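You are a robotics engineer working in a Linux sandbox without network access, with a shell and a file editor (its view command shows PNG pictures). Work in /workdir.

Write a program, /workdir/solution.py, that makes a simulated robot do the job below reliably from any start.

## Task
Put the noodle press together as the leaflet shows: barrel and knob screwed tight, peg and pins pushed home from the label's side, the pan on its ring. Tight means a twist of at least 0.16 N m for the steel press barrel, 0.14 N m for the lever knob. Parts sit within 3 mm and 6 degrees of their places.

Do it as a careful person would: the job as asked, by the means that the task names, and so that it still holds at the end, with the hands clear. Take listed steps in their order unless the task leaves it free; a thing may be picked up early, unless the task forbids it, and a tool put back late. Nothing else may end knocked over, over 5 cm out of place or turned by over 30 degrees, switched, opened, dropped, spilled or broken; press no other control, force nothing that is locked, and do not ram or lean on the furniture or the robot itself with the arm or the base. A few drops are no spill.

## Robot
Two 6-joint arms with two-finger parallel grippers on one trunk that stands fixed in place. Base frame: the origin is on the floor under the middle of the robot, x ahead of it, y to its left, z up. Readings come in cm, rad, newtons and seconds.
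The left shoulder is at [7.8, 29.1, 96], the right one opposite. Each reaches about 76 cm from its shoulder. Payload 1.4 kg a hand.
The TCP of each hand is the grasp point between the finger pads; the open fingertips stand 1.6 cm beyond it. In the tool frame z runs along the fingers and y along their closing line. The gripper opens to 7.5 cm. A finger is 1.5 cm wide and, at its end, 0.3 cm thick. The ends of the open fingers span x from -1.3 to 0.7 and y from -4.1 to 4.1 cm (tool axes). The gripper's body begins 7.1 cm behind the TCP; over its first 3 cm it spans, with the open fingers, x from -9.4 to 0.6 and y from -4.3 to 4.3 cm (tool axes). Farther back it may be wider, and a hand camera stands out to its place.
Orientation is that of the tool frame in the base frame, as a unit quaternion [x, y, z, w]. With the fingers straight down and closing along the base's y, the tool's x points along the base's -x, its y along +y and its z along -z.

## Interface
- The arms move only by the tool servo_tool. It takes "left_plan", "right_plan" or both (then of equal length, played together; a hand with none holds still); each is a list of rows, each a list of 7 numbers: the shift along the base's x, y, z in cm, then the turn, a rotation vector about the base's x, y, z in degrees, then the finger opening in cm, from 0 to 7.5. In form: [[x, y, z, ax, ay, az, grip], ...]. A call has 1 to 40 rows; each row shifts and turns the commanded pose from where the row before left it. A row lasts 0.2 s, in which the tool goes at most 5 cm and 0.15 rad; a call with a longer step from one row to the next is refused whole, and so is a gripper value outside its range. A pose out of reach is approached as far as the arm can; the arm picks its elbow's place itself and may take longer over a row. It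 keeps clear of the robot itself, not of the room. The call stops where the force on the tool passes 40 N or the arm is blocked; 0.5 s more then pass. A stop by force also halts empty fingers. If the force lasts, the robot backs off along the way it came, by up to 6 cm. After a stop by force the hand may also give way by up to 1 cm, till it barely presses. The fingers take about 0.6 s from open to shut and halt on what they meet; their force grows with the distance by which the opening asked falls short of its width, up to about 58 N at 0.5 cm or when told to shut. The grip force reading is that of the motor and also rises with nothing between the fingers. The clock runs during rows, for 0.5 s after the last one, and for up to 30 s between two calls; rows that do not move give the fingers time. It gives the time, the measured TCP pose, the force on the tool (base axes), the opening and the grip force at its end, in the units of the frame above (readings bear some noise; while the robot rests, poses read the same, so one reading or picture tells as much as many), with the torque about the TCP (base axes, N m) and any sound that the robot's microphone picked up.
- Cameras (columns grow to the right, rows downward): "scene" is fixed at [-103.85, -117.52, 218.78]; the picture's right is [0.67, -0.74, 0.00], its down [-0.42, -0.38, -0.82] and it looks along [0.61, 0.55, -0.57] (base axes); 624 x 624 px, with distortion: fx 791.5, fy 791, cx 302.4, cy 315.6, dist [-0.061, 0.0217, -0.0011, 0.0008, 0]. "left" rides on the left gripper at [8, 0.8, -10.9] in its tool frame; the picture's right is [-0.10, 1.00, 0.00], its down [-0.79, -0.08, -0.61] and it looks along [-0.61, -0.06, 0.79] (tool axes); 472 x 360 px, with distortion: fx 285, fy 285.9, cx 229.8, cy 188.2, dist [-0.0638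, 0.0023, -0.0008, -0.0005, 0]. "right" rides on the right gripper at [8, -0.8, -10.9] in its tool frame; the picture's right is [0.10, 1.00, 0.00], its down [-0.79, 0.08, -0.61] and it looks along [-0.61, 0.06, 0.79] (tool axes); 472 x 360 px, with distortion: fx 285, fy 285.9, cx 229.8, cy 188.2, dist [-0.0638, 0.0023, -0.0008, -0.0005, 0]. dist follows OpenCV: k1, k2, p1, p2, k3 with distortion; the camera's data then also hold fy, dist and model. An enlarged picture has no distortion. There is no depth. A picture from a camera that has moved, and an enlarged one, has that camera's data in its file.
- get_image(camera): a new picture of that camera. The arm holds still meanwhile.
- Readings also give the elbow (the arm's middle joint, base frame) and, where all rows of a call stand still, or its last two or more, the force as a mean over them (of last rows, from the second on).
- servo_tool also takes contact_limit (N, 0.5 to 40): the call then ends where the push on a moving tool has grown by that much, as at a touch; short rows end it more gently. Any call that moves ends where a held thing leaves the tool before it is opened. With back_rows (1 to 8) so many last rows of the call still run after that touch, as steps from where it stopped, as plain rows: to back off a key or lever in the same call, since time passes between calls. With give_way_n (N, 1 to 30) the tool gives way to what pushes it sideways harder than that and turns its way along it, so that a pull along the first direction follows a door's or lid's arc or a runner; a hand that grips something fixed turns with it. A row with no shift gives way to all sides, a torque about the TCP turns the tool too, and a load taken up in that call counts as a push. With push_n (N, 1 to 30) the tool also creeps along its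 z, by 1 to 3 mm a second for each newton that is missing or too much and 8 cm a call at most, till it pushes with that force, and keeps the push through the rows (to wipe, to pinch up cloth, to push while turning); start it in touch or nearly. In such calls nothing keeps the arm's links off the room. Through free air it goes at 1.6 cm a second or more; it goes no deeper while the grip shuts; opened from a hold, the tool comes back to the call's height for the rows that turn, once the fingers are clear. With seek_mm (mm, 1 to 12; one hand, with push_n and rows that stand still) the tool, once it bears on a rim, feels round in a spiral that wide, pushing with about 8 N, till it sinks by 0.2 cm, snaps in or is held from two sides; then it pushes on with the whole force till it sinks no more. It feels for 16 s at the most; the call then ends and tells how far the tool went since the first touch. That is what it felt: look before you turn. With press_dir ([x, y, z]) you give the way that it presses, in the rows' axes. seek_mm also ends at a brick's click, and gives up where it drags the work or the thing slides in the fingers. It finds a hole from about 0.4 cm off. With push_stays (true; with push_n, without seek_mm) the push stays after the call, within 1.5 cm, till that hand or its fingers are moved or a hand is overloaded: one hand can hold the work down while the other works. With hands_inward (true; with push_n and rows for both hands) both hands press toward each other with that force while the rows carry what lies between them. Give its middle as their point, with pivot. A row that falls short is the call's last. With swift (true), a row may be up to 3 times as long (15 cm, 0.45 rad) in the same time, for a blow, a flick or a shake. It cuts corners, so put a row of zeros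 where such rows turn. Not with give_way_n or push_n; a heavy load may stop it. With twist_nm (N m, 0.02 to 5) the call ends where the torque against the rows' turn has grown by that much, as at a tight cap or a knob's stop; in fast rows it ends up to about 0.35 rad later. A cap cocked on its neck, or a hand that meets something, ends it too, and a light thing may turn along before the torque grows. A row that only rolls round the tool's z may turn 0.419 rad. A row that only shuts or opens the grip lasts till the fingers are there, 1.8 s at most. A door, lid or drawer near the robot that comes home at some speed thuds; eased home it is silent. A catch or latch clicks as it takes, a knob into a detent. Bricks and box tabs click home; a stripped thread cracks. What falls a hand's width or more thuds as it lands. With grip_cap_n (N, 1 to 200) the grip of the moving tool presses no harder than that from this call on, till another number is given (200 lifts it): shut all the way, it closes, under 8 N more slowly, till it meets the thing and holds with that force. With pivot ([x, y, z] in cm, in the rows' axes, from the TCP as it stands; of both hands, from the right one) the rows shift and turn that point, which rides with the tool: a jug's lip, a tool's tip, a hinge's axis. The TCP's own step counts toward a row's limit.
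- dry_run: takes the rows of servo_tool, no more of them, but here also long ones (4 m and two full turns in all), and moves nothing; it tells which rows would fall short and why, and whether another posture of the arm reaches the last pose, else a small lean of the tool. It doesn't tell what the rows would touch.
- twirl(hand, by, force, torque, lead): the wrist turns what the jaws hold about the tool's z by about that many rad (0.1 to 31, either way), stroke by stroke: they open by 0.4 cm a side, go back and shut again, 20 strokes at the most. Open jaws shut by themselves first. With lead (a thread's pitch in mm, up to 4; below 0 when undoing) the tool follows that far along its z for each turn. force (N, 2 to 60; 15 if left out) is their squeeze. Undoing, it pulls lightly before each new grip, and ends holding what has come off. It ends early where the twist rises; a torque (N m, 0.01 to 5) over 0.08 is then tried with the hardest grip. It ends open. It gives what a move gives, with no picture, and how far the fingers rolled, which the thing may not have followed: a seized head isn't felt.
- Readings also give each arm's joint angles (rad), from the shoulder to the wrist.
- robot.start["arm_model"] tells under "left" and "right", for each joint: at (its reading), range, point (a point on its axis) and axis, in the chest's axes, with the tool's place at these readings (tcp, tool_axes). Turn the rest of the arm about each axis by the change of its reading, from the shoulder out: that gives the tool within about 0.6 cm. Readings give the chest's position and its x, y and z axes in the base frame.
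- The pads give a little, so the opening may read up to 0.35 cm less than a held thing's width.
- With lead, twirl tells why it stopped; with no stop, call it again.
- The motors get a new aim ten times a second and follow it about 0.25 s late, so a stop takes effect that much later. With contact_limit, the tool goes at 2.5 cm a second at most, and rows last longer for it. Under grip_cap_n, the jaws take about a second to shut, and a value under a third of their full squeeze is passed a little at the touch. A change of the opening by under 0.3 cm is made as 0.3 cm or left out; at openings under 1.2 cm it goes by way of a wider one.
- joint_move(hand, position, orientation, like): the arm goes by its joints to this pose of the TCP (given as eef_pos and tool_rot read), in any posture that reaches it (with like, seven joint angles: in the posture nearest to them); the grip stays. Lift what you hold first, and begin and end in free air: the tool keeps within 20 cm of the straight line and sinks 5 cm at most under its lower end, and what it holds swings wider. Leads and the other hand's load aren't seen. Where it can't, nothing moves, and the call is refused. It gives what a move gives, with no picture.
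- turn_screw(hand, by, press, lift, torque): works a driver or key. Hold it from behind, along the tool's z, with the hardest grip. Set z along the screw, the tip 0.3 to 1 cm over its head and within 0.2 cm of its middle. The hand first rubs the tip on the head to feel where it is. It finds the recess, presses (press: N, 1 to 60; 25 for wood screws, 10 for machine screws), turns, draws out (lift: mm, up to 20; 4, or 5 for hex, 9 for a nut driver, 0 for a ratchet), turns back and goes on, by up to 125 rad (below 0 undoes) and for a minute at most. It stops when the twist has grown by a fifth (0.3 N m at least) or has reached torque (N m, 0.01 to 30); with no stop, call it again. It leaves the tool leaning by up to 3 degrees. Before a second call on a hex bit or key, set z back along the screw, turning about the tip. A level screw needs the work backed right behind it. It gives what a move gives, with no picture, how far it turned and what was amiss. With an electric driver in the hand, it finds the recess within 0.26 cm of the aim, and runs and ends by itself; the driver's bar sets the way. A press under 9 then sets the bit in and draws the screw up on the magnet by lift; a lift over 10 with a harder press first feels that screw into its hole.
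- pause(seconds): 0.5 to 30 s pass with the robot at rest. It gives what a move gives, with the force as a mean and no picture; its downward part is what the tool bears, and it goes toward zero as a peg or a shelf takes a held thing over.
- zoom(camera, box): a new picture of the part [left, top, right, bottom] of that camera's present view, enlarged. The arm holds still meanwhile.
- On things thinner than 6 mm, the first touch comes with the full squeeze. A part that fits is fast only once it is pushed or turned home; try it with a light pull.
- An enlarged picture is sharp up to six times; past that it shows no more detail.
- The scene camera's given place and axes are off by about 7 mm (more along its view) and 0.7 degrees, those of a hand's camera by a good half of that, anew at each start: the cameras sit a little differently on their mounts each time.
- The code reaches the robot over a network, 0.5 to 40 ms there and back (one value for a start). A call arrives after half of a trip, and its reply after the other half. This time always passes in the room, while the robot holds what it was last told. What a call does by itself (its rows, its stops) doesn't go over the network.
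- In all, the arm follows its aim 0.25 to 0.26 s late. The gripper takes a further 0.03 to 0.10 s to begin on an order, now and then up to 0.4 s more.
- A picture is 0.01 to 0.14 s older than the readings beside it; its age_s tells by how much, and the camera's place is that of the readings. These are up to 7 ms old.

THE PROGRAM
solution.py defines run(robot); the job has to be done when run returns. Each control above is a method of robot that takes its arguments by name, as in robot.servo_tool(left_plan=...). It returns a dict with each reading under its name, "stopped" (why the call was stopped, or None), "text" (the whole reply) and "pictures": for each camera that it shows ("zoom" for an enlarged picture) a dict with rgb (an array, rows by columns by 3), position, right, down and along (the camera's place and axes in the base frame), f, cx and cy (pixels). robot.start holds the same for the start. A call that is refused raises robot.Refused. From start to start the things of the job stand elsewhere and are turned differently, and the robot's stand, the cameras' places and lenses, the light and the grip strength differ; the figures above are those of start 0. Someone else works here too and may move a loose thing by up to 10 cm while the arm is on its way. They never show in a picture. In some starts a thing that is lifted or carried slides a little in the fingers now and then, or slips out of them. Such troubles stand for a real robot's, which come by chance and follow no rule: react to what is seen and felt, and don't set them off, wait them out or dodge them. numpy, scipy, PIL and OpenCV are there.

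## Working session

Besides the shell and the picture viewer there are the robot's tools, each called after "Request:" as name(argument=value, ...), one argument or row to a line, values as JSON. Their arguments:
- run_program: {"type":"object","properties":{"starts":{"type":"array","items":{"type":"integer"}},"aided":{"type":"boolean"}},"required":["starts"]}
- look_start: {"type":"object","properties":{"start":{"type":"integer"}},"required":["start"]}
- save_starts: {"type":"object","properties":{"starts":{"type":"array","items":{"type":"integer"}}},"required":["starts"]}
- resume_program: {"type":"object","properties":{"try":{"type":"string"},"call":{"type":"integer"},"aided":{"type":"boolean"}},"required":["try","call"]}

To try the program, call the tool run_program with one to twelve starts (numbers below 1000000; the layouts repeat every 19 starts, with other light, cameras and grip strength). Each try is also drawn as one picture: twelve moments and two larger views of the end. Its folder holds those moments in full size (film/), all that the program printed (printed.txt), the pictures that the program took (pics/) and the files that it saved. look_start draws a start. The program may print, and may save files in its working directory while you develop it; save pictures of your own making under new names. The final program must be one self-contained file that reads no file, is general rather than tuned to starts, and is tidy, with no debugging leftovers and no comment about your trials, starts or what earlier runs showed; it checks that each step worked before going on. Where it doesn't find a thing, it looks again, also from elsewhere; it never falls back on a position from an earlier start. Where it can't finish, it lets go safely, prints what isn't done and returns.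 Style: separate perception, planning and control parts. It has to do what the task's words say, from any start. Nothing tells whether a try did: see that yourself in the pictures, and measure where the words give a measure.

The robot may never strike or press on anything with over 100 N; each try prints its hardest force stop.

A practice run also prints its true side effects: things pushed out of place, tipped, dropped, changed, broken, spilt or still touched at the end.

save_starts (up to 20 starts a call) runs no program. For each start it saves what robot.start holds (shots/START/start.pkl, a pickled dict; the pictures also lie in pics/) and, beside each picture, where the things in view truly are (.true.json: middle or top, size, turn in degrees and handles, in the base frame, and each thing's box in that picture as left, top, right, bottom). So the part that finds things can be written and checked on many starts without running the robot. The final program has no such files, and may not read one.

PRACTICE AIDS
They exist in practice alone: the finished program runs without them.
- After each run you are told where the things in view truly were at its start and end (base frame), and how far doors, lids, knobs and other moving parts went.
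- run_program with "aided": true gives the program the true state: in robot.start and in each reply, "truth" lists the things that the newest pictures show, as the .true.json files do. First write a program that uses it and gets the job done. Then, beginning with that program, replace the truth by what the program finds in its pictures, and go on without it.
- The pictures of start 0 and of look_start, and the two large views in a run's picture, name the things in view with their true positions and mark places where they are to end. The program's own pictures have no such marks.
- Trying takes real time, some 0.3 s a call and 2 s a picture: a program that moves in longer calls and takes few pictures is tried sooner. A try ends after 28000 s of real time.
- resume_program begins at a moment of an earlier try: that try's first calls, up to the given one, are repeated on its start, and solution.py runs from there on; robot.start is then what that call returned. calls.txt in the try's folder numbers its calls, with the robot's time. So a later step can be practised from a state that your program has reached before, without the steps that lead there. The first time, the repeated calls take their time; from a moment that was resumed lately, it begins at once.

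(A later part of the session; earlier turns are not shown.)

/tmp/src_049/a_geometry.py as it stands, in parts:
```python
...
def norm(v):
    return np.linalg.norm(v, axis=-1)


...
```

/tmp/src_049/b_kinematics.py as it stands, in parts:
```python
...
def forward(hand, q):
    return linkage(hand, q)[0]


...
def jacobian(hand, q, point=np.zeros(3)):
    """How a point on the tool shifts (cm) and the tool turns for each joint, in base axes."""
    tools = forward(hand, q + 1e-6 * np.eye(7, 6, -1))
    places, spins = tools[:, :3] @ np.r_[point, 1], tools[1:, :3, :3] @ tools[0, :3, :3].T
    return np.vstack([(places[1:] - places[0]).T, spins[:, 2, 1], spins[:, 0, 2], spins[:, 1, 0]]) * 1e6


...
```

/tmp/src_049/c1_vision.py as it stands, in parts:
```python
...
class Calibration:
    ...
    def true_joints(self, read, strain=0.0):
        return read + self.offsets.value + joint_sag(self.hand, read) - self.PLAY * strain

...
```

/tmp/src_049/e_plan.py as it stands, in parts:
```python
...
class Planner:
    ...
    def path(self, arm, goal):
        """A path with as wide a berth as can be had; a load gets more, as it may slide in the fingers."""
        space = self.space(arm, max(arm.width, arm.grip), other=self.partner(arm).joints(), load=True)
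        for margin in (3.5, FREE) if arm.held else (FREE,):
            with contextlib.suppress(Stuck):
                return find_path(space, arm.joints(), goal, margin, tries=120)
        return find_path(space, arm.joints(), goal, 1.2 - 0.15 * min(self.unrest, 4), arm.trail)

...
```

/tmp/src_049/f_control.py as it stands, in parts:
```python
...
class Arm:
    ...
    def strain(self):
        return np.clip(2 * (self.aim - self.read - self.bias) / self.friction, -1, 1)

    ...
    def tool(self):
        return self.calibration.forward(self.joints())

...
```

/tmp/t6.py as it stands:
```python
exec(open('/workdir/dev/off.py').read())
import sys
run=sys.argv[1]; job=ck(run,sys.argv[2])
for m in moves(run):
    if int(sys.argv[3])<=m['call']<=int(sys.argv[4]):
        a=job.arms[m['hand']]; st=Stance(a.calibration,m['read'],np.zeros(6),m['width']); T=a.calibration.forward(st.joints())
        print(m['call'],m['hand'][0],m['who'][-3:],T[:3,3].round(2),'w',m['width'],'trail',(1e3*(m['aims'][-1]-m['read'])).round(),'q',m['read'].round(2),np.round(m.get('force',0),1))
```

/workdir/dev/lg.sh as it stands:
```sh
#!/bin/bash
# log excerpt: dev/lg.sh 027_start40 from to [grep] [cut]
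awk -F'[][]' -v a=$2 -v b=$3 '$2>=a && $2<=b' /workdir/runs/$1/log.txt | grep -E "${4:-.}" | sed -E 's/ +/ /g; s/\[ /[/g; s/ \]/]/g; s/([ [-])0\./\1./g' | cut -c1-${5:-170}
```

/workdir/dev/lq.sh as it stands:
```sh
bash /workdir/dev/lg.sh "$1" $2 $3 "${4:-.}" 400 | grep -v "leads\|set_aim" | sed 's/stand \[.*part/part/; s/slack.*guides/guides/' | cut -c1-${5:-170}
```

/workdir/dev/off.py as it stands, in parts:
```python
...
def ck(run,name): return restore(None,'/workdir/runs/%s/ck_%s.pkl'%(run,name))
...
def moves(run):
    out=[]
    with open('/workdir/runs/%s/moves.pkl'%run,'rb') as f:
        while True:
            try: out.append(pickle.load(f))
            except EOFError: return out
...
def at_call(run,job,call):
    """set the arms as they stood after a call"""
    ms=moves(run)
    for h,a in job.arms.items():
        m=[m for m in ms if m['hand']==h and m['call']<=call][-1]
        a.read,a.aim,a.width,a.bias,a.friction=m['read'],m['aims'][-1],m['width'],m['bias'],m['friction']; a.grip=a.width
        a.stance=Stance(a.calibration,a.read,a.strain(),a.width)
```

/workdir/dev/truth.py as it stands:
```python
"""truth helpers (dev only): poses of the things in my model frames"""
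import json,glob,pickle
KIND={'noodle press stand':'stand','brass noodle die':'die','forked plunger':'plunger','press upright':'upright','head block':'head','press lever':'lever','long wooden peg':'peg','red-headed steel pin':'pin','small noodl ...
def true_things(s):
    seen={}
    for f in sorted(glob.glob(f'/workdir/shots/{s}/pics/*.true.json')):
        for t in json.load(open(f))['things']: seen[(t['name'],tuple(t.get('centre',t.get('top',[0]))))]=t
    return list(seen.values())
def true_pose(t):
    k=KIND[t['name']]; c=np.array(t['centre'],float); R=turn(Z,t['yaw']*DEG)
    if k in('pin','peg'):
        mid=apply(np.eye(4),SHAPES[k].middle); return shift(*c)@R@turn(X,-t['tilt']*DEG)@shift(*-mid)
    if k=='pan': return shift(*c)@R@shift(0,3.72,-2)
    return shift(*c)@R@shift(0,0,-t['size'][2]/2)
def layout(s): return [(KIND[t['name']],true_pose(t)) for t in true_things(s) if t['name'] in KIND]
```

```bash
cd /workdir && sed -n 120,260p src/e_plan.py; sed -n 450,530p src/e_plan.py; python3 /tmp/t6.py 049_start125 lever 658 669 2>&1 | tail -12
```

```text
                while at < len(dense) - 1:
                    at = next((k for k in range(len(dense) - 1, at + 1, -1) if is_free(dense[at], dense[k])), at + 1)
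                    path.append(dense[at])
            return path
    raise Stuck("no free path for the %s arm" % space.hand)


def backed(tools, distance):
    return moved(tools, -distance * tools[..., :3, 2])


def bench_gaps(tools, width):
    """How far the hand stays above the bench."""
    balls = hand_balls(2.0)
    lowest = ((balls[:, :3] @ tools[..., 2, :3, None])[..., 0] - balls[:, 3]).min(-1)
    return tools[..., 2, 3] + lowest - np.abs(tools[..., 2, 1]) * (width - 2.0) / 2 - BENCH


def way_costs(space, ways, leeway=0.0):
    """Costs of ways (n x k tool poses); infinite where one is out of reach or not clear.

    The first and the last pose need not be met closely, so they may lie nearer to the joints' ends."""
    q = space.joints(ways)
    room = (space.room(q) + np.r_[0.06, np.zeros(q.shape[1] - 2), 0.06]).min(1) + min(0.15 * leeway, 0.04)
    good = (room > ROOM) & (np.abs(np.diff(np.nan_to_num(q), axis=1)).max((1, 2), initial=0) < 0.9)
    good &= bench_gaps(ways, space.width).min(1) + leeway > FINE
    costs = np.full(len(ways), np.inf)
    gaps = space.gaps(q[good], False).min(1, initial=4.0) + leeway
    costs[good] = np.where(gaps > FINE, 0.5 / (np.maximum(gaps, 0) + 0.4) + 0.15 / np.minimum(room[good], 0.4), np.inf)
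    return costs


# ======================================================================================
# Planning 2: grasps, and the ways of the parts into the press (in the stand's frame)
# ======================================================================================

def around(count):
    return [np.array([np.cos(a), np.sin(a), 0.0]) for a in np.arange(count) * np.pi / count]


# Holds: the point between the pads, the closing line, the width there, how far the fingers
# may reach below that point, and a cost.
HOLDS = {
    "stand": [((-9.5, 0, 17.0), Y, 1.8, 9.0, 0.0), ((-9.72, 0, 17.0), X, 3.55, 9.0, 2.0)],
    "die": [((0, 0, z), u, 4.8, dip, cost) for u in around(6)[1::2] for z, dip, cost in ((1.4, 0.4, 0.5), (0.9, 0.6, 0.0))],
    "barrel": [((0, 0, 3.5), u, 4.58, 9.0, 0.0) for u in around(12)],
    "plunger": [((0, 0, 9.0), Y, 3.5, 9.0, 0.0)] + [((0, 0, z), u, 3.5, 9.0, 0.5) for u in around(8) for z in (4.0, 6.0)],
    "upright": [((0, 0, 16.0), Y, 1.6, 0.9, 0.3), ((0, 0, 14.0), Y, 1.6, 9.0, 0.0), ((0, 0, 10.0), Y, 1.6, 9.0, 0.2),
                ((0, 0, 13.6), X, 4.0, 9.0, 0.3), ((0, 0, 10.0), X, 4.0, 9.0, 0.5)],
    "lever": [((x, 0, 1.4), Y, 1.8, 1.0, cost) for x, cost in ((-1.2, 0.0), (-3.3, 0.2), (-5.0, 0.7), (4.0, 1.0))],
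    "head": [((0, 0, 1.0), X, 4.2, 0.7, 0.0)] + [((0, y, 1.0), X, 4.2, 0.7, 0.6) for y in (-2.0, 2.0)],
    "knob": [((0, 0, 2.3), u, 3.2, 9.0, 0.0) for u in around(12)],
    "pan": [((0, y, 3.1), X, 1.6, 1.0, cost) for y, cost in ((-7.0, 0.0), (-8.5, 0.3), (-10.0, 0.8))],
    "pin": [((0, y, 0), X, 1.6, 0.55, cost) for y, cost in ((-1.1, 0.0), (-1.6, 0.2))],
    "peg": [((0, y, 0), X, 1.6, 0.55, cost) for y, cost in ((-1.1, 0.0), (-1.6, 0.2))],
}

# Holds that only serve to move a part on the bench.
MAKESHIFTS = {
    "die": ([((0, 0, 0.85), u, 5.45, 9.0, 2.0) for u in around(6)[::2]]
            + [(1.9 * side * u + 1.25 * Z, Z, 2.5, 9.0, 2.0) for u in around(6) for side in (1, -1)]),
    "barrel": [((0, 0, 2.5), u, 4.58, 9.0, 2.0) for u in around(12)],
    "plunger": [((0, 0, 1.5), u, 3.5, 9.0, 2.0) for u in around(8)],
    "upright": [((0, 0, z), u, width, 9.0, 2.0) for z in (3.0, 6.5) for u, width in ((X, 4.0), (Y, 1.6))],
    "lever": [((x, 0, 1.3), Z, 2.6, 9.0, 2.0 + abs(x) / 5) for x in (1.5, -1.5, -4.5, -7.5)],
    "head": [((0, 0, 1.45), Y, 1.7, 0.45, 2.0)] + [((x, y, 0.9), Z, 1.8, 9.0, 2.0) for x, y in oblong(-1.2, 1.2, -3.1, 3.1)],
    "pin": [((0, 3.5, 0), X, 0.8, 9.0, 5.0)],
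    "peg": [((0, 3.5, 0), X, 0.8, 9.0, 5.0)],
    "pan": ([(4.95 * side * u + 3.2 * Z, u, 0.6, 9.0, 3.0) for u in around(12) for side in (1, -1)]
            + [((0, y, 3.07), unit(1.2 * X + side * Z), 1.85, 9.0, 3.0) for y in (-7.5, -9.5, -11.5) for side in (1, -1)]),
}
PRESS_POINTS = {"lever": [(10.0, 0, 1.65), (-12.5, 0, 2.6)], "head": [(0, 1.8, 1.0), (0, -1.8, 1.0)]}


def halfway_poses(kind, pose):
    """The ways to put an upset part down that leave it no worse off, the most upright first."""
    like = SYMMETRY[kind][::len(SYMMETRY[kind]) // 8 + 1]
    poses = [p @ turned for p in rest_poses(kind)[1:] for turned in like if pose[2, 2] < p[2, 2] + 0.1]
    return sorted(poses, key=lambda p: -p[2, 2])


class Grasps:
    """All grasps of a kind of part: tool poses in its frame, widths and costs.

    Bold grasps are more finely spaced, and on narrow holds and upset parts the hand may lean sideways."""

    def __init__(self, kind, down, bold):
        found, bottom = [], (np.vstack(SHAPES[kind].hulls) @ down).max()
        for (point, closing, width, dip, cost), tilt, side in itertools.product(
                HOLDS[kind] + MAKESHIFTS.get(kind, []), np.arange(-180, 180, 10 / 3 if bold else 10) * DEG, (1, -1)):
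            z = turn(closing, tilt)[:3, :3] @ (Y if closing[2] else -Z)
            axes = np.array([np.cross(side * closing, z), side * closing, z]).T
            low = down @ axes
            if low[2] > -0.1 and abs(low[1]) < (0.7 if 0 < abs(closing[2]) < 1 else 0.2):
                middle, corner = np.array([0, 0, 0.4]), np.array([0.8 * np.clip(3 * low[0], -1, 1), 0, 1.6])
                excess = 0.8 * abs(low[0]) + 1.2 * low[2] - min(dip, bottom - down @ point - 0.25)
                contact = middle + (corner - middle) * max(excess, 0) / max((corner - middle) @ low, 0.1)
                pose = frame(axes, -axes @ contact)
                balls = hand_balls(width)[-len(HAND_BALLS) if width < 1 else 0:]
                centres = apply(shift(*point) @ pose, balls[:, :3] - np.reshape((0, 1.5, 3), (3, 1, 1)) * Z)
                if (SHAPES[kind].distance(centres) - balls[:, 3]).min() > -0.2:
                    leans = int(1 < width < 2 or down[2] > -0.5) + (kind in DRIVEN)
                    for lean in (0, -10, 10, -20, 20)[:1 + 2 * bold * leans]:
                        leaning = shift(*point) @ turn(unit(np.cross(closing, down)), lean * DEG) @ pose
                        found.append((leaning, width, cost + 0.5 * (1 - low[2]) + 0.1 * abs(lean)))
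        self.poses, self.widths, self.costs = (np.array([grasp[i] for grasp in found]) for i in range(3))
        self.poses = self.poses.reshape(-1, 4, 4)


def opening(width):
    return min(width + 2.2, 7.5)


SYMMETRY = {"die": turns(Z, 6), "barrel": turns(Z, 24), "knob": turns(Z, 24), "plunger": turns(Z, 2),
            "upright": turns(Z, 2), "head": turns(Z, 2), "pin": turns(Y, 12), "peg": turns(Y, 12),
            "lever": turns(Z, 1), "pan": turns(Z, 1)}


class Step:
    """A part's way into the press: it waits at the first pose, hovers, enters, and ends at the last.

    The guides are the parts that it enters; an opener is a stage of the way that comes before.
    It meets the rim with a lean (degrees about x and y), within aim (cm) and spin (degrees) of its line,
    and may be stirred there so many times.
    It keeps a berth (cm) from a stop beside its seat till it is nearly down.
    At the end it is pressed firm (N), then the fingers part by the opening.
    The work may loosen the parts of some earlier steps."""

    def __init__(self, name, kind, seat, entry, guides=(), hover=0.5, aside=(0, 0, 0), tip=(0, 0, 0), opener=None,
                 lean=(0, 0), aim=0.08, spin=2.5, stirs=2, firm=4.0, berth=(0, 0, 0), opening=0.9, tolerance=0.26, loosens=()):
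        self.name, self.kind, self.guides, self.tip, self.hover = name, kind, guides, np.array(tip, float), hover
        self.aim, self.spin, self.stirs, self.berth = aim, spin, stirs, np.array(berth, float)
        self.firm, self.opening, self.tolerance, self.loosens = firm, opening, tolerance, loosens
        self.middle = opener.tip if opener else SHAPES[kind].middle * (0, 0, 1)
        self.seat, self.depth = shift(*seat), norm(entry)
        self.inward = -np.array(entry) / self.depth
        self.narrow = (self.inward == 0) & (self.berth == 0)
        offsets = np.array([entry - 2.2 * self.inward + aside, entry - hover * self.inward, np.divide(entry, 2)]) + berth
        self.way = np.array([moved(self.seat, offset) for offset in (*offsets, 0.0)])
        leaning = shift(0, -0.015 * lean[0], 0) @ turn(X, lean[0] * DEG) @ turn(Y, lean[1] * DEG)
        self.way[:2] = self.way[:2] @ shift(*tip) @ leaning @ shift(*-self.tip)
        down = np.round(-pose[2, :3] * 4) / 4
        key = (kind, bold, *down)
        if key not in self.known_grasps:
            self.known_grasps[key] = Grasps(kind, -Z if down[2] < -0.9 else -pose[2, :3], bold)
        return self.known_grasps[key]

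    def costs(self, arm, ways, widths, but=(), snug=False, leeway=0.0):
        """Costs of ways for open fingers; snug fingers are open by just enough to let go."""
        costs = np.full(len(ways), np.inf)
        for width in set(widths):
            space = self.space(arm, width + 0.7 if snug else opening(width), but)
            costs[widths == width] = way_costs(space, ways[widths == width], leeway=leeway)
        return costs

    def clearance(self, transfer):
        """How near the arm comes to other things as it takes a part from where that is now believed to be."""
        space = self.space(transfer.arm, opening(transfer.width), [transfer.body])
        return space.gaps(space.joints(bench_ways(transfer.body.pose() @ transfer.grasp)[1:3]), bench=False).min()

    def pick_costs(self, arm, body, grasps, leeway=0.0):
        costs = grasps.costs + self.unrest * self.random.random(len(grasps.costs))
        return costs + self.costs(arm, bench_ways(body.pose() @ grasps.poses), grasps.widths, [body], leeway=leeway)

    def seat_costs(self, arm, step, body, poses, widths, stand, leeway=0.0):
        """Costs of taking a part into the press, for each grasp and each of the part's like turns."""
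        held = (SYMMETRY[step.kind][None] @ poses[:, None]).reshape(-1, 4, 4)
        ways = (stand @ step.route)[None] @ held[:, None]
        ways = np.concatenate([ways, backed(ways[:, -1:], 3.5)], 1)
        costs = self.costs(arm, ways, np.repeat(widths, len(SYMMETRY[step.kind])), [body], True, leeway)
        if step.kind in SCREWED:
            costs += np.nan_to_num(2 - SIDE[arm.hand] * arm.calibration.inverse(ways[:, 1])[:, 5])
        return costs.reshape(len(poses), -1)

    def roll_range(self, arm, tool, width, but):
        """How far the tool can roll back and on about its own z."""
        angles, space = np.arange(-45, 46) * 0.1, self.space(arm, width, but)
        q = space.joints(np.array([tool @ turn(Z, a) for a in angles]))
        good = space.room(q) > 0.1
        good[good] = space.gaps(q[good]) > FINE
        good[1:] &= np.abs(np.diff(np.nan_to_num(q), axis=0)).max(1) < 0.5
        return -0.1 * np.cumprod(good[44::-1]).sum(), 0.1 * np.cumprod(good[46:]).sum()

    def backing(self, arm, step, other):
        """A tool pose with the fingertips on the far face, either side of a pin, and their point of touch."""
        stand, options = self.room.stand.pose(), []
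        face, width, spins = BACKINGS[step.name]
        far = shift(step.seat[0, 3], face, step.seat[2, 3])
        for spin, tilt in itertools.product(np.array(spins) * DEG, np.arange(-50, 51, 10) * DEG):
            touch = np.array([0.8 * np.clip(-6 * tilt, -1, 1), 0, 1.6])
            options.append((stand @ far @ turn(Y, spin) @ turn(X, np.pi / 2) @ turn(Y, tilt) @ shift(*-touch), touch))
        tools, inward = np.array([tool for tool, _ in options]), stand[:3, :3] @ step.inward
        space = self.space(arm, width, other=other)
        costs = way_costs(space, np.stack([moved(tools, d * inward) for d in (4.0, 0.7, 2.0)], 1))
        pusher = apply(self.partner(arm).calibration.forward(other[-1]), HAND_BALLS[:, :3])
        for i in np.flatnonzero(np.isfinite(costs)):
            levers = jacobian(arm.hand, space.joints(tools[i]), options[i][1])[:3].T @ inward
            costs[i] += 0.1 * norm(levers[3:]) + 10 / (norm(apply(tools[i], HAND_BALLS[:, :3])[:, None] - pusher).min() - 3)
        if not np.isfinite(costs.min()):
            raise Stuck("no room to back the press")
        return options[costs.argmin()]

    def direct(self, body, step, leeway):
        """The best way to take a part from where it lies straight into the press, or None."""
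        best, grasps = None, self.grasps(body.kind, body.pose(), leeway > 0)
        for arm in self.arms.values():
            costs = self.pick_costs(arm, body, grasps) + step.liking(grasps)
            few = np.argsort(costs)[:min(np.isfinite(costs).sum(), 1200 // len(SYMMETRY[step.kind]))]
            if len(few):
                costs = costs[few] + self.seat_costs(arm, step, body, grasps.poses[few], grasps.widths[few],
                                                     self.room.stand.pose(), leeway).min(1)
                i = few[costs.argmin()]
                if costs.min() < (best.cost if best else np.inf):
                    best = Transfer(body, arm, grasps.poses[i], grasps.widths[i], costs.min())
        return best

    def mending(self, body, step):
        """The best grasp of a part that is in the press."""
        grasps, options = self.grasps(body.kind, np.eye(4)), []
        costs = grasps.costs + step.liking(grasps) + self.unrest * self.random.random(len(grasps.costs))
        few = np.flatnonzero(np.isfinite(costs))
        for arm in self.arms.values():
658 r ['go', 'travel', 'follow'] [ 21.46 -12.66  80.47] w 3.8 trail [  2. -24.  10.  -1. -18.   6.] q [ 0.57  0.25  2.35  0.6   0.98 -0.96] [ 4.  -0.2 -1. ]
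660 r ['close_on', 'glide', 'follow'] [ 20.39 -11.35  77.78] w 3.8 trail [  4.  13.   6.  -0. -17.   6.] q [ 0.64  0.34  2.38  0.47  0.97 -0.91] [ 0.9 -1.7  3. ]
661 r ['close_on', 'glide', 'follow'] [ 19.59 -10.48  76.33] w 3.8 trail [ 12.  22.  18. -45. -17.   9.] q [ 0.68  0.4   2.39  0.38  0.97 -0.85] [ 3.6 -3.   7.3]
662 r ['close_on', 'settle', 'follow'] [ 19.59 -10.46  76.32] w 3.8 trail [ 17.  32.   8. -42. -12.   0.] q [ 0.69  0.4   2.39  0.38  0.97 -0.84] [ 2.7 -3.7  8.3]
663 r ['close_on', 'settle', 'follow'] [ 19.57 -10.44  76.31] w 3.77 trail [ 22.  40.   8. -54. -12.  -6.] q [ 0.69  0.4   2.39  0.38  0.97 -0.84] [ 2.8 -5.8 12.8]
664 r ['close_on', 'settle', 'follow'] [ 19.57 -10.41  76.27] w 3.77 trail [ 25.  46.   8. -63. -11. -23.] q [ 0.69  0.4   2.39  0.38  0.97 -0.84] [ 2.3 -7.6 16.5]
665 r ['close_on', 'settle', 'follow'] [ 19.6  -10.43  76.25] w 3.77 trail [ 17.  55.   8. -68. -26. -32.] q [ 0.69  0.4   2.39  0.38  0.97 -0.84] [ 0.2 -6.2 19.3]
666 r ['close_on', 'settle', 'follow'] [ 19.58 -10.41  76.25] w 3.77 trail [ 26.  60.  10. -72. -17. -35.] q [ 0.69  0.4   2.39  0.38  0.97 -0.84] [ 0.  -8.2 20.2]
667 r ['close_on', 'settle', 'follow'] [ 19.61 -10.43  76.25] w 3.74 trail [ 16.  62.  20. -89. -34. -37.] q [ 0.69  0.41  2.38  0.39  0.97 -0.85] [ 0.8 -7.1 21.3]
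668 r ['grip', 'close_on', 'set_grip'] [19.84 -9.85 76.07] w 2.26 trail [ 21.  47.  25. -66.  -4. -21.] q [ 0.68  0.42  2.37  0.37  0.94 -0.87] [ 0.9 -6.2 19.6]
669 l ['persist', 'recover', 'relax'] [ 21.98  51.95 101.43] w 2.64 trail [ 2.  2. -5.  0.  2.  2.] q [-0.95  0.    1.66  1.24  1.59  0.02] [-1.1 -2.1 -1.5]
669 r ['persist', 'recover', 'relax'] [19.75 -9.87 76.04] w 1.45 trail [  6.  27.   1. -26. -17. -18.] q [ 0.69  0.42  2.37  0.37  0.95 -0.87] [-1.4 -1.3  5.2]
```

```bash
cd /workdir && for d in runs/0[34]*_start{11,30,49,68,87,106,125}; do [ -f $d/log.txt ] || continue; echo == $d; grep -E "relay (pin|peg)|pull (pin|peg)|grip (pin|peg)|fetch (peg|pivot|push|.* pin)|missed" $d/log.txt | cut -c1-130; done 2>/dev/null | head -70
```

```text
== runs/035_start68
[468] relay peg right [ 30.99 -29.35   2.84] 5.39 0.0
[474] grip peg right 1.47 [-0.11  0.02  0.12  0.    0.   -0.  ]
[484] fetch peg left 2.65 [ 0.    0.77 -0.64]
[492] grip peg left 1.45 [ 0.11 -0.13  0.09 -0.01 -0.01 -0.01]
[630] relay pin right [38.15 -2.22  2.79] 4.63 0.0
[636] grip pin right 1.45 [ 0.03  0.01  0.03 -0.   -0.01  0.01]
[645] fetch pivot pin left 2.51 [ 0.    0.64 -0.77]
[655] grip pin left 1.47 [0.01 0.12 0.06 0.01 0.01 0.  ]
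[754] relay pin right [33.08  1.54  2.15] 7.35 0.35
[763] grip pin right 1.45 [ 0.29 -0.41  0.14 -0.03  0.01 -0.02]
[774] fetch fork pin left 2.5 [ 0.    0.64 -0.77]
[781] grip pin left 1.45 [ 0.02  0.1   0.1   0.   -0.   -0.  ]
== runs/041_start87
[420] relay peg left [41.64  6.97  2.21] 6.57 0.0
[429] grip peg left 1.46 [ 0.09 -0.14 -0.04 -0.01 -0.01 -0.  ]
[439] fetch peg left 2.97 [ 0.    0.34 -0.94] eye 99
[444] grip peg left 1.46 [ 0.02  0.09 -0.05  0.    0.    0.  ]
[635] relay pin right [39.01  3.14  2.22] 5.38 0.0
[642] grip pin right 1.46 [-0.16  0.09  0.12  0.    0.    0.01]
[651] fetch pivot pin left 2.74 [ 0.    0.5  -0.87] eye 89
[657] grip pin left 1.46 [ 0.21  0.09  0.06  0.   -0.01 -0.  ]
[741] relay pin left [50.08 54.2   0.31] 7.99 0.7
[750] grip pin left 1.46 [ 0.03 -0.03 -0.23  0.01 -0.02 -0.01]
[763] fetch fork pin left 2.77 [ 0.    0.5  -0.87] eye 89
[768] grip pin left 1.46 [ 0.05 -0.09  0.27 -0.    0.    0.  ]
== runs/047_start106
[495] relay peg right [39.26  0.17 -0.98] 5.63 0.0
[500] grip peg right 1.46 [-0.02  0.09  0.07 -0.    0.   -0.01]
[509] fetch peg left 3.08 [ 0.    0.34 -0.94] eye 99
[517] grip peg left 1.44 [ 0.04  0.09  0.03  0.01 -0.    0.  ]
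[649] relay pin right [40.52  6.14  2.21] 4.77 0.0
[654] grip pin right 1.46 [-0.46  0.01 -0.14 -0.    0.02  0.  ]
[664] fetch pivot pin left 2.88 [ 0.    0.34 -0.94] eye 99
[672] grip pin left 1.46 [ 0.08 -0.02 -0.01 -0.    0.    0.  ]
[737] relay pin left [49.66  6.66 -0.78] 7.19 0.7
[747] grip pin left 1.44 [ 0.07 -0.39 -0.28  0.01 -0.01 -0.01]
[759] fetch fork pin left 2.87 [ 0.    0.5  -0.87] eye 89
[764] grip pin left 1.44 [-0.07  0.05 -0.01  0.    0.    0.  ]
[854] grip pin left 1.44 [-0.11 -0.03  0.   -0.    0.   -0.  ]
== runs/049_start125
[469] relay peg right [35.77  0.69 -0.55] 5.92 0.0
[474] grip peg right 1.48 [-0.07 -0.01 -0.04  0.    0.01 -0.  ]
[485] fetch peg left 3.06 [ 0.    0.34 -0.94] eye 99
[493] grip peg left 1.45 [ 0.01  0.08 -0.08  0.01 -0.01  0.  ]
[627] relay pin right [48.49  3.83  2.88] 4.71 0.0
[632] grip pin right 0.0 [-0.7   0.01 -0.3  -0.    0.02  0.  ]
[634] TROUBLE missed the pin
[657] relay pin right [43.17  0.49  2.48] 7.26 0.7
[842] relay pin right [43.36  8.55 -1.05] 4.98 0.0
[850] grip pin right 1.42 [-0.09  0.07 -0.12  0.    0.   -0.  ]
[860] fetch pivot pin left 3.42 [ 0.    0.64 -0.77] eye 79
[870] grip pin left 1.45 [-0.2   0.26  0.04  0.01  0.    0.  ]
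```

```bash
cd /workdir && grep -hE "\] relay " runs/04[4-9]*/log.txt | awk '{print $3, $NF}' | sort | uniq -c; echo; grep -E "missed the" runs/04[4-9]*/log.txt | cut -c1-100; grep -hE "\] grip " runs/04[4-9]*/log.txt | awk '{print $3}' | sort | uniq -c
```

```text
     10 barrel 0.0
     15 die 0.0
     27 head 0.0
      3 head 0.35
     29 knob 0.0
      4 knob 0.35
     34 lever 0.0
      3 lever 0.35
     22 pan 0.0
      1 pan 0.35
     34 peg 0.0
      2 peg 0.35
     75 pin 0.0
      8 pin 0.35
      2 pin 0.7
      6 plunger 0.0
     37 upright 0.0
      2 upright 0.35

runs/047_start111/log.txt:[678] TROUBLE missed the pin
runs/047_start111/log.txt:[717] TROUBLE missed the pin
runs/049_start118/log.txt:[691] TROUBLE missed the pin
runs/049_start125/log.txt:[634] TROUBLE missed the pin
     50 barrel
     49 die
     64 head
     65 knob
     75 lever
     59 pan
     70 peg
    143 pin
     42 plunger
     76 stand
    115 upright
```

```bash
cd /workdir && cat /tmp/t6.py; cat dev/off.py; sed -n 1,200p src/b_kinematics.py
```

```text
exec(open('/workdir/dev/off.py').read())
import sys
run=sys.argv[1]; job=ck(run,sys.argv[2])
for m in moves(run):
    if int(sys.argv[3])<=m['call']<=int(sys.argv[4]):
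        a=job.arms[m['hand']]; st=Stance(a.calibration,m['read'],np.zeros(6),m['width']); T=a.calibration.forward(st.joints())
        print(m['call'],m['hand'][0],m['who'][-3:],T[:3,3].round(2),'w',m['width'],'trail',(1e3*(m['aims'][-1]-m['read'])).round(),'q',m['read'].round(2),np.round(m.get('force',0),1))
"""offline: exec the sources + hooks; ck(path) restores a checkpoint"""
import glob as _g
for _f in sorted(_g.glob('/workdir/src/*.py')): exec(compile(open(_f).read(),_f,'exec'))
exec(open('/workdir/dev/hooks.py').read()); DEV['log']='/dev/stdout'; Rig.play=_play; fit=_fit
def ck(run,name): return restore(None,'/workdir/runs/%s/ck_%s.pkl'%(run,name))
def plan_map(job,extra=(),k=7):
    """top view: x up, y left"""
    im=np.full((90*k,150*k,3),255,np.uint8); P=lambda p:np.round(np.c_[(90-p[:,1])*k,(100-p[:,0])*k]).astype(np.int32)
    for p in P(job.room.off_bench): cv2.circle(im,tuple(p),1,(150,150,150),-1)
    for b in job.room.bodies:
        for h in b.shape.hulls: cv2.polylines(im,[cv2.convexHull(P(apply(b.pose(),h)))],True,(0,0,200) if b.kind in FIXTURES else (0,0,0))
    for pl in extra: cv2.polylines(im,[P(apply(on_bench(*pl),at_height(oblong(-15,15,-7.5,7.5),0)))],True,(0,160,0))
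    return im
def moves(run):
    out=[]
    with open('/workdir/runs/%s/moves.pkl'%run,'rb') as f:
        while True:
            try: out.append(pickle.load(f))
            except EOFError: return out
def pictures_of(run,job,first,last):
    """Pictures of a run rebuilt with a checkpoint's calibration: {call: Picture}"""
    d='/workdir/runs/'+run
    calls=[int(l.split()[0]) for l in open(d+'/calls.txt') if l.split()[-1] in('get_image','zoom')]
    fs=sorted((f for f in _g.glob(d+'/pics/*.png') if int(os.path.basename(f).split('_')[0])>0),key=lambda f:int(os.path.basename(f).split('_')[0]))
    ms=moves(run); out={}
    for c,f in zip(calls,fs):
        if not first<=c<=last: continue
        data=json.load(open(f[:-4]+'.json')); data['rgb']=cv2.imread(f)[...,::-1]; st={}; reads={}
        for h,a in job.arms.items():
            m=[m for m in ms if m['hand']==h and m['call']<c]
            m=m[-1] if m else dict([m for m in ms if m['hand']==h][0],width=7.5); 
            read=m['read'] if m['call']<c else m['read0']; reads[h]=read
            st[h]=Stance(a.calibration,read,np.clip(2*(m['aims'][-1]-read-m['bias'])/m['friction'],-1,1),m['width'])
        h=min(HANDS,key=lambda h:norm((forward(h,reads[h])@job.arms[h].camera)[:3,3]-data['position']))
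        out[c]=Picture(data,h,st,job.arms[h].calibration.mount,forward(h,reads[h]))
    return out
def at_call(run,job,call):
    """set the arms as they stood after a call"""
    ms=moves(run)
    for h,a in job.arms.items():
        m=[m for m in ms if m['hand']==h and m['call']<=call][-1]
        a.read,a.aim,a.width,a.bias,a.friction=m['read'],m['aims'][-1],m['width'],m['bias'],m['friction']; a.grip=a.width
        a.stance=Stance(a.calibration,a.read,a.strain(),a.width)


# ======================================================================================
# Kinematics
# ======================================================================================

HANDS = ("left", "right")
SIDE = {"left": 1.0, "right": -1.0}
JOINT_LOW = np.array([-2.583, -1.536, 0.035, -1.536, 0.035, -2.059])
JOINT_HIGH = np.array([3.019, 2.059, 3.054, 1.536, 3.107, 2.059])
SHOULDER, UPPER_ARM, FOREARM, ELBOW_OFFSET, WRIST_LINK = 2.0, 26.4, 24.5, 6.0, 7.4
TOOL_AHEAD, TOOL_ASIDE = 16.63, 4.4


def arm_base(hand):
    return np.array([6.0, 30.0 * SIDE[hand], 96.0])


def linkage(hand, q):
    """Tool poses and the points of the arm (shoulder, elbow, wrist hinge, wrist) for joint angles."""
    q, side = np.asarray(q, float), SIDE[hand]
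    swing = -side * q[..., 0]
    out = np.stack([np.cos(swing), np.sin(swing), 0 * swing], -1)
    across = np.stack([-np.sin(swing), np.cos(swing), 0 * swing], -1)
    pitch = np.cumsum(q[..., 1:4], -1)[..., None]
    ahead = out[..., None, :] * np.sin(pitch) + Z * np.cos(pitch)
    below = out[..., None, :] * np.cos(pitch) - Z * np.sin(pitch)
    shoulder = arm_base(hand) + SHOULDER * out
    elbow = shoulder + UPPER_ARM * ahead[..., 0, :]
    hinge = elbow + FOREARM * ahead[..., 1, :] - ELBOW_OFFSET * below[..., 1, :]
    wrist = hinge + WRIST_LINK * ahead[..., 2, :]
    sway, roll = q[..., 4:5], -side * q[..., 5:6]
    z = ahead[..., 2, :] * np.sin(sway) - side * across * np.cos(sway)
    x0 = below[..., 2, :]
    y0 = across * np.sin(sway) + side * ahead[..., 2, :] * np.cos(sway)
    x, y = x0 * np.cos(roll) + y0 * np.sin(roll), y0 * np.cos(roll) - x0 * np.sin(roll)
    tool = np.zeros(q.shape[:-1] + (4, 4))
    tool[..., :3, :] = np.stack([x, y, z, wrist + TOOL_AHEAD * z + TOOL_ASIDE * x], -1)
    tool[..., 3, 3] = 1
    return tool, dict(shoulder=shoulder, elbow=elbow, hinge=hinge, wrist=wrist,
                      across=across, sway_axis=x0, elbow_back=-below[..., 1, :])


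def forward(hand, q):
    return linkage(hand, q)[0]


def inverse(hand, tool):
    """Joint angles for tool poses; NaN where a pose is out of reach."""
    side = SIDE[hand]
    x, z, p = tool[..., :3, 0], tool[..., :3, 2], tool[..., :3, 3]
    wrist = p - TOOL_AHEAD * z - TOOL_ASIDE * x - arm_base(hand)
    swing = np.arctan2(wrist[..., 1], wrist[..., 0])
    c, s = np.cos(swing), np.sin(swing)
    pitch = (np.arctan2(z[..., 0] * c + z[..., 1] * s, z[..., 2]) + 0.5) % (2 * np.pi) - 0.5
    sway = np.arccos(np.clip(side * (z[..., 0] * s - z[..., 1] * c), -1, 1))
    out = np.hypot(wrist[..., 0], wrist[..., 1]) - SHOULDER - WRIST_LINK * np.sin(pitch)
    up = wrist[..., 2] - WRIST_LINK * np.cos(pitch)
    lower = np.hypot(FOREARM, ELBOW_OFFSET)
    k = (out ** 2 + up ** 2 - UPPER_ARM ** 2 - lower ** 2) / (2 * UPPER_ARM * lower)
    bend = np.arccos(np.where(np.abs(k) < 1, k, np.nan))
    lift = np.arctan2(out, up) - np.arctan2(lower * np.sin(bend), UPPER_ARM + lower * np.cos(bend))
    elbow = bend + np.arctan2(ELBOW_OFFSET, FOREARM)
    x0 = np.stack([np.cos(pitch) * c, np.cos(pitch) * s, -np.sin(pitch)], -1)
    roll = -side * np.arctan2((np.cross(x0, x) * z).sum(-1), (x0 * x).sum(-1))
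    return np.stack([-side * swing, lift, elbow, pitch - lift - elbow, sway, roll], -1)


def jacobian(hand, q, point=np.zeros(3)):
    """How a point on the tool shifts (cm) and the tool turns for each joint, in base axes."""
    tools = forward(hand, q + 1e-6 * np.eye(7, 6, -1))
    places, spins = tools[:, :3] @ np.r_[point, 1], tools[1:, :3, :3] @ tools[0, :3, :3].T
    return np.vstack([(places[1:] - places[0]).T, spins[:, 2, 1], spins[:, 0, 2], spins[:, 1, 0]]) * 1e6


def pose_error(tool, target, point=np.zeros(3)):
    """The shift of a point on the tool and the turn that lead to the target, in base axes."""
    spin = Rotation.from_matrix(target[:3, :3] @ tool[:3, :3].T).as_rotvec()
    return np.r_[apply(target, point) - apply(tool, point), spin]


def joint_room(q):
    """How far joint angles are from their ends, a stretched elbow and a folded wrist."""
    low, high = np.maximum(JOINT_LOW, [-9, -9, 0.5, -9, 0.3, -9]), np.minimum(JOINT_HIGH, [9, 9, 9, 9, 2.84, 9])
    return np.nan_to_num(np.minimum(q - low, high - q), nan=-1.0).min(-1)


def joint_sag(hand, q):
    """How far the links bend beyond the motors' readings under the arm's own weight."""
    tool, at = linkage(hand, q)
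    weights = [(12.0, (at["shoulder"] + at["elbow"]) / 2), (10.0, (at["elbow"] + at["hinge"]) / 2),
               (9.0, at["wrist"]), (7.0, tool[..., :3, :] @ np.array([-4, 0, -9, 1.0]))]
    joints = [(at["shoulder"], at["across"], 0.04), (at["elbow"], at["across"], 0.08), (at["hinge"], at["across"], 0.2),
              (at["wrist"], -SIDE[hand] * at["sway_axis"], 0.7)]
    sag = np.zeros(np.shape(q))
    for j, (point, axis, give) in enumerate(joints):
        lever = sum(w * (c - point) for w, c in weights[j:]) / 100
        sag[..., j + 1] = give * DEG * (lever[..., 0] * axis[..., 1] - lever[..., 1] * axis[..., 0])
    return sag


EYE = np.array([8.0, 0.0, -10.9])
FINGER_BALLS = np.array([(x, r, z, r) for z, r, xs in [
    (1.42, 0.18, (-0.7, 0, 0.57)), (0.75, 0.27, (-1.35, -0.45, 0.48)), (0.0, 0.4, (-1.95, -0.8, 0.35)),
    (-1.0, 0.6, (-2.7, -1.3, 0.15)), (-2.2, 0.83, (-3.6, -1.9, -0.1)), (-3.5, 1.15, (-4.5, -2.5, -0.4)),
    (-5.2, 1.45, (-8.0, -5.5, -3.0, -0.7))] for x in xs])
HAND_BALLS = np.array(
    [(x, y, -7.0, 1.5) for x in (-8.0, -4.4, -0.8) for y in (-3.8, -1.3, 1.3, 3.8)]
    + [(-4.4, 0, z, 3.1) for z in (-10, -13.5, -17)] + [(-8.2, 0, -9.5, 2.0)]
    + [(x, 0, -11.6, 1.0) for x in (0.5, 3, 5.5)] + [(8.7, 0, -11.6, 2.2)])


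def hand_balls(width):
    """Balls (x, y, z, radius) that cover the gripper and its camera, in the tool frame."""
    finger = FINGER_BALLS + (0, width / 2, 0, 0)
    return np.vstack([finger, finger * (1, -1, 1, 1), HAND_BALLS])


def arm_balls(hand, q, riding):
    """Centres and radii of balls that cover the arm, after those that ride on the tool."""
    tool, at = linkage(hand, q)
    crank = at["elbow"] + ELBOW_OFFSET * at["elbow_back"]
    links = [(at["wrist"] - d * at["sway_axis"], 3.7) for d in (5.5, 8.5)] + [(at["hinge"], 4.8)]
    links += [(crank + t * (at["hinge"] - crank), 3.9) for t in (0.8, 0.6, 0.4, 0.2)] + [(crank, 5.0), (at["elbow"], 5.5)]
    links += [(at["shoulder"] + t * (at["elbow"] - at["shoulder"]), 4.5) for t in (0.75, 0.5, 0.25, 0.0)]
    carried = riding[:, :3] @ np.swapaxes(tool[..., :3, :3], -1, -2) + tool[..., None, :3, 3]
    return (np.concatenate([carried, np.stack([c for c, _ in links], -2)], -2),
            np.r_[riding[:, 3], [r for _, r in links]])
```

```bash
cd /workdir && cat > /tmp/t7.py <<'EOF'
exec(open('/workdir/dev/off.py').read())
import sys,re
rows=[]
for d in sorted(_g.glob('/workdir/runs/%s_start*'%sys.argv[1])):
    run=os.path.basename(d)
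    if not os.path.exists(d+'/moves.pkl'): continue
    kinds={int(m.group(1)):(m.group(2)) for m in re.finditer(r'\[(\d+)\] grip (\w+)',open(d+'/log.txt').read())}
    ms=moves(run)
    for i,m in enumerate(ms):
        if m['who'][-2:]==['close_on','set_grip'] and m['call'] in kinds:
            h=m['hand']; p=ms[i-1]
            n=0
            while ms[i-1-n]['who'][-2:-1]==['settle']: n+=1
            jump=(forward(h,m['read'])-forward(h,p['read']))[:3,3]
            rows.append((run,m['call'],kinds[m['call']],n,jump,(p['aims'][-1]-p['read'])*1e3,p['bias']*1e3,p['friction']*1e3,np.array(p['force']),m['width']))
print(len(rows),'settle counts',np.bincount([r[3] for r in rows]))
j=np.array([norm(r[4]) for r in rows if r[2] in('pin','peg')]); print('pin jumps',np.percentile(j,[50,75,90,95,99]).round(2))
for r in rows:
    if r[2] in('pin','peg') and (norm(r[4])>0.35 or r[3]>3 or r[8][2]>12 or r[9]<1): print(r[0][4:],r[1],r[2],r[3],r[4].round(2),'tr',r[5].round(),'b',r[6][:3].round(),'f',r[7][:3].round(),r[8].round(),r[9])
EOF
python3 /tmp/t7.py '04[679]'
```

```text
800 settle counts [391 174  96 135   3   0   1]
pin jumps [0.06 0.12 0.21 0.28 0.74]
start100 409 peg 1 [ 0.19 -0.29  0.24] tr [  2.  17. -18.  -1.   5.  12.] b [-0.  4. -7.] f [ 7. 23. 13.] [-5.  8.  0.] 1.44
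start101 846 pin 2 [ 0.24 -0.35  0.16] tr [ -4.  16. -14. -17.  -8.  -6.] b [-0.  7. -8.] f [ 6. 18. 15.] [-3.  5.  1.] 1.45
start106 654 pin 0 [0.46 0.03 0.03] tr [  7.  33. -35.  -6.  11.  10.] b [-1.  2. -5.] f [ 5. 23. 19.] [-11.   0.   1.] 1.46
start111 676 pin 3 [ 0.06 -0.05  0.1 ] tr [  5.   9.  12.  -5. -10.  -7.] b [ 1. -2. -7.] f [ 7. 21. 13.] [-6. -5.  2.] 0.0
start111 715 pin 3 [ 0.06 -0.08 -0.79] tr [  9.  40.   3. -23.  25.   4.] b [4. 9. 1.] f [ 8. 27.  9.] [-7. -1.  5.] 0.0
start118 689 pin 6 [ 0.07  0.67 -0.64] tr [  8.  79. -12. -80. -44. -30.] b [ 2. 30. -4.] f [ 8. 35. 16.] [-12.  -8.  20.] 0.0
start125 632 pin 0 [ 0.69 -0.04  0.34] tr [  8.  37. -46.   5.  10.  11.] b [ 2.  5. -6.] f [ 5. 25. 21.] [-12.   0.   2.] 0.0
```

```bash
cd /workdir && grep -n "class Calibration" -A62 src/*.py | cut -d- -f2- | cut -c1-170 | tail -66; cat > /tmp/t8.py <<'EOF'
exec(open('/workdir/dev/off.py').read())
run='049_start125'; job=ck(run,'lever'); a=job.arms['right']
for m in moves(run):
    if 630<=m['call']<=632:
        print(m['call'],'bias',(1e3*m['bias']).round(),'fr',(1e3*m['friction']).round()); print((1e3*np.array(m['aims'])).round()); print('read',(1e3*m['read']).round())
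        at_call(run,job,m['call']); print(a.tool()[:3,3].round(2),a.strain())
EOF
python3 /tmp/t8.py
```

```text
src/c1_vision.py:25:class Calibration:
26-    """What lies between an arm's readings and the true poses of its tool and camera."""
27-
28-    PLAY = np.array([0.16, 0.07, 0.02, 0.03, 0.07, 0.07]) * DEG
29-
30-    def __init__(self, hand):
31-        self.hand = hand
32-        self.offsets = Unknown(np.array([1.2, 1.5, 1.5, 2.5, 2.5, 2.5]) * DEG)
33-        self.footing = Unknown(spread6((0.9, 0.4, 0.5), (0.4, 0.8, 0.05)))
34-        self.mount = Unknown(spread6(0.35, 0.3))
35-
36-    def base(self):
37-        at = frame(origin=arm_base(self.hand))
38-        return at @ twist(self.footing.value) @ inv(at)
39-
40-    def forward(self, q):
41-        return self.base() @ forward(self.hand, q)
42-
43-    def inverse(self, tools):
44-        return inverse(self.hand, inv(self.base()) @ tools)
45-
46-    def balls(self, q, riding):
47-        centres, radii = arm_balls(self.hand, q, riding)
48-        return apply(self.base(), centres), radii
49-
50-    def true_joints(self, read, strain=0.0):
51-        return read + self.offsets.value + joint_sag(self.hand, read) - self.PLAY * strain
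52-
53-    def read_joints(self, true, strain=0.0):
54-        return 2 * true - self.true_joints(true, strain)
55-
56-
57-class Stance:
58-    """An arm as it stands at one moment."""
59-
60-    def __init__(self, calibration, read, strain, width):
61-        self.calibration, self.hand, self.width = calibration, calibration.hand, width
62-        self.bent = calibration.true_joints(read, strain) - calibration.offsets.value
63-        self.slack = Unknown(spread6(0.05, 0.1))
64-        self.unknowns = [calibration.offsets, calibration.footing, self.slack]
65-
66-    def joints(self):
67-        return self.bent + self.calibration.offsets.value
68-
69-    def pose(self):
70-        return self.calibration.forward(self.joints()) @ twist(self.slack.value)
71-
72-    def balls(self):
73-        return self.calibration.balls(self.joints(), hand_balls(self.width))
74-
75-
76-ALONG_PADS = np.array([1, 0, 1, 0, 1, 0])
77-
78-
79-class Body:
80-    """A thing of the job. It stands in the room or rides on a carrier: the stand or a hand."""
81-
82-    def __init__(self, kind, pivot, spread, rest=None):
83-        self.kind, self.shape = kind, SHAPES[kind]
84-        self.put(pivot, spread, rest)
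85-
86-    def put(self, pivot, spread, rest=None, carrier=None):
87-        """Believe it at carrier * pivot * rest, give or take the spread about the pivot."""
630 bias [ 2.  2. -4. -3. -3.  1.] fr [ 5. 24. 20. 16.  9. 10.]
[[ -14. 1012. 1051.  673. 1372. -392.]
 [  -8. 1045. 1021.  671. 1370. -393.]
 [  -3. 1080.  988.  670. 1368. -394.]
 [   1. 1105.  962.  670. 1367. -394.]]
read [  -6. 1073.  991.  677. 1379. -383.]
[ 60.75 -29.29  78.54] [ 1.    1.   -1.   -0.52 -1.   -1.  ]
631 bias [ 2.  5. -6.  3. -3.  0.] fr [ 5. 25. 21. 15.  9. 11.]
[[   3. 1121.  950.  663. 1388. -368.]
 [   6. 1146.  929.  662. 1389. -366.]
 [   9. 1173.  906.  662. 1390. -364.]
 [  11. 1192.  888.  662. 1391. -363.]]
read [   3. 1155.  934.  657. 1381. -374.]
[ 61.42 -28.76  75.96] [ 1.    1.   -1.    0.35  1.    1.  ]
632 bias [  2.   8. -14.  10.  -1.   0.] fr [ 5. 26. 24. 12. 10. 11.]
[[  11. 1192.  888.  662. 1391. -363.]]
read [   3. 1166.  902.  659. 1384. -370.]
[ 62.1 -28.8  76.3] [ 1.    1.    0.06 -1.    1.    1.  ]
```

```bash
cd /workdir && grep -n "moves.pkl" -B12 -A6 dev/hooks.py; sed -n 626,636p runs/049_start125/calls.txt; grep -n "^\[63[0-4]\]" runs/049_start125/log.txt
```

```text
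66-    cv2.imwrite('snap_%04d_%s.jpg'%(DEV['calls'],name.replace(' ','_')),np.hstack([p.rgb for p in ims])[...,::-1],[1,92])
67-def in_stand(job,v): return job.room.stand.pose()[:3,:3].T@v
68-def log_push(job,arm,goal,inward,depths,tip=np.zeros(3)):
69-    for d in depths:
70-        job.rig.glide(arm,moved(goal,d*inward),pace=0.4,free=False)
71-        e=pose_error(goal,arm.tool(),tip); say('aim %+.1f'%d,'at',in_stand(job,e[:3]),'deg',in_stand(job,e[3:])/DEG,'F',in_stand(job,arm.force),'w',arm.width)
72-
73-_play=Rig.play
74-def _logged(s,aims,*a,**k):
75-    pre={m:(m.aim.copy(),m.read.copy(),m.bias.copy(),m.friction.copy()) for m in aims}
76-    try: return _play(s,aims,*a,**k)
77-    finally:
78:        with open('moves.pkl','ab') as f:
79-            for m,(a0,r0,b,fr) in pre.items(): pickle.dump(dict(call=DEV['calls'],hand=m.hand,who=[x.name for x in traceback.extract_stack()[-5:-1]],aim0=a0,read0=r0,aims=np.array(aims[m]),read=m.read.copy(),bias=b,friction=fr,pressing=m.pressing.copy(),held=m.held and m.held.kind,force=m.force,torque=m.torque,width=m.width),f)
80-Rig.play=_logged
81-
82-def auto_restore(robot):
83-    """the checkpoint whose arms stand most as robot.start has them"""
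84-    best=[]
626 1044.8 s zoom
627 1044.8 s zoom
628 1049.9 s servo_tool
629 1049.9 s get_image
630 1051.5 s servo_tool
631 1053.0 s servo_tool
632 1054.1 s servo_tool
633 1055.2 s servo_tool
634 1057.0 s servo_tool
635 1057.9 s servo_tool
636 1060.0 s servo_tool
358:[632] grip pin right 0.0 [-0.7   0.01 -0.3  -0.    0.02  0.  ]
359:[634] TROUBLE missed the pin
```

```bash
cd /workdir && cat > /tmp/t8.py <<'EOF'
exec(open('/workdir/dev/off.py').read())
run='049_start125'; job=ck(run,'lever'); a=job.arms['right']
ms={m['call']:m for m in moves(run) if m['hand']=='right'}
for c in (628,630,631):
    m=ms[c]; at_call(run,job,c)
    head=np.sign(m['aims'][-1]-m['aims'][-2])
    q=a.calibration.true_joints(m['aims'][-1]-m['bias']-m['friction']*head,head)
    T=a.calibration.forward(q); print(c,head,'aimed at',T[:3,3].round(2),'is',a.tool()[:3,3].round(2),T[:3,2].round(2))
print(jacobian('right',q)[:3].round(1))
EOF
python3 /tmp/t8.py; grep -n "def blend" -A8 src/a_geometry.py
```

```text
628 [-1.  1. -1.  1.  1.  1.] aimed at [ 59.11 -29.98  81.12] is [ 58.99 -30.38  81.13] [ 0.37  0.19 -0.91]
630 [ 1.  1. -1.  0. -1. -1.] aimed at [ 60.9  -29.27  78.37] is [ 60.75 -29.29  78.54] [ 0.38  0.19 -0.91]
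631 [ 1.  1. -1.  0.  1.  1.] aimed at [ 61.77 -28.79  76.08] is [ 61.42 -28.76  75.96] [ 0.38  0.19 -0.91]
[[ -1.1 -20.6 -30.8 -23.9   0.4  -2.1]
 [ 55.8   0.1   0.2   0.1 -16.7   3.9]
 [  0.  -53.7 -29.4  -5.1  -1.3   0. ]]
80:def blend(a, b, t):
81-    """The pose a share t of the way from a to b."""
82-    return a @ twist(t * untwist(inv(a) @ b))
83-
84-
85-def norm(v):
86-    return np.linalg.norm(v, axis=-1)
87-
88-
```

```bash
cd /workdir && bash dev/lq.sh 049_start118 670 730 | cut -c1-150 | head -24; bash dev/lq.sh 047_start111 660 760 | cut -c1-150 | head -34; ls runs/049_start118 | grep -E "fit_06[789]"; ls runs/047_start111 | grep -E "fit_0(6[6-9]|7[0-4])"
```

```text
[670] snug [-.05 .02 .03]
[670] inserted lever True True short by .03
[677] measure [(0.67, 511), (0.7, 541), (0.78, 1000)] part [-.02 -.06 -.02 -.02 . -.] guides [.02 -.02 .]
[677] inspect lever .78 [-.02 -.05 .02] [-1.2 .05 -.03]
[677] CHECKPOINT lever real 1484 s
[677] relay pin right [47.03 .82 2.86] 7.53 .35
[680] refind pin .56 109 [.18 .23 -.1 -.]
[680] refind pin .56 109 [.19 .23 -.1 -.]
[680] refind pin .56 109 [.19 .23 -.1 -.]
[680] paint pin .67 2130 .56
[689] grip pin right .0 [.12 -.49 .33 -.03 -.01 -.03]
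[691] TROUBLE missed the pin
[692] search ['pin'] 3
[723] found [('upright', array([49. , 28.27, -2.75]), np.float64(1.0)), ('pin', array([42.33, -15.93, 2.49]), np.float64(1.0))]
[723] relay pin right [46.74 3.88 3.01] 6.39 .0
[725] refind pin .63 91 [.21 .22 -.11 .]
[725] paint pin .68 1779 .63
[728] grip pin right 1.48 [-.07 -.01 -.01 -. -. .]
[662] hold pin .65 .17 [-.01 . . -. -.03 -.01] down [.56 .01 .83]
[668] refind pin .49 116 [.13 -.19 -.06 .03]
[668] refind pin .5 114 [.06 -.27 -.05 -.01]
[668] refind pin .49 112 [.13 -.2 -.06 .03]
[668] paint pin .67 2414 .49
[668] fetch fork pin left 2.77 [. .64 -.77] eye 79
[670] refind pin .53 98 [. -.08 -.03 -.04]
[670] refind pin .54 98 [. -.08 -.03 -.04]
[670] refind pin .54 98 [. -.08 -.03 -.04]
[670] paint pin .62 1796 .53
[676] grip pin left .0 [-.65 -.44 -.74 . .01 .01]
[678] TROUBLE missed the pin
[679] search ['pin'] 3
[706] found [('barrel', array([37.51, 20.76, -2.67]), np.float64(1.0)), ('pin', array([49.89, 37.28, 1.19]), np.float64(1.0))]
[706] relay pin left [43.76 54.43 -2.43] 7.63 .35
[709] refind pin .7 104 [.06 -.03 -.07 -.]
[709] paint pin .65 2363 .7
[715] grip pin left .0 [-.34 .27 .43 .02 -.01 -.02]
[717] TROUBLE missed the pin
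[718] search ['pin'] 3
[745] found [('pin', array([48.38, 29.16, -2.67]), np.float64(1.0)), ('barrel', array([37.51, 20.76, -2.67]), np.float64(1.0))]
[745] search ['pin'] 4
fit_0677_lever.jpg
fit_0680_pin.jpg
fit_0668_pin.jpg
fit_0670_pin.jpg
fit_0697_pin.jpg
fit_0706_pin.jpg
fit_0709_pin.jpg
fit_0735_pin.jpg
fit_0745_pin.jpg
```

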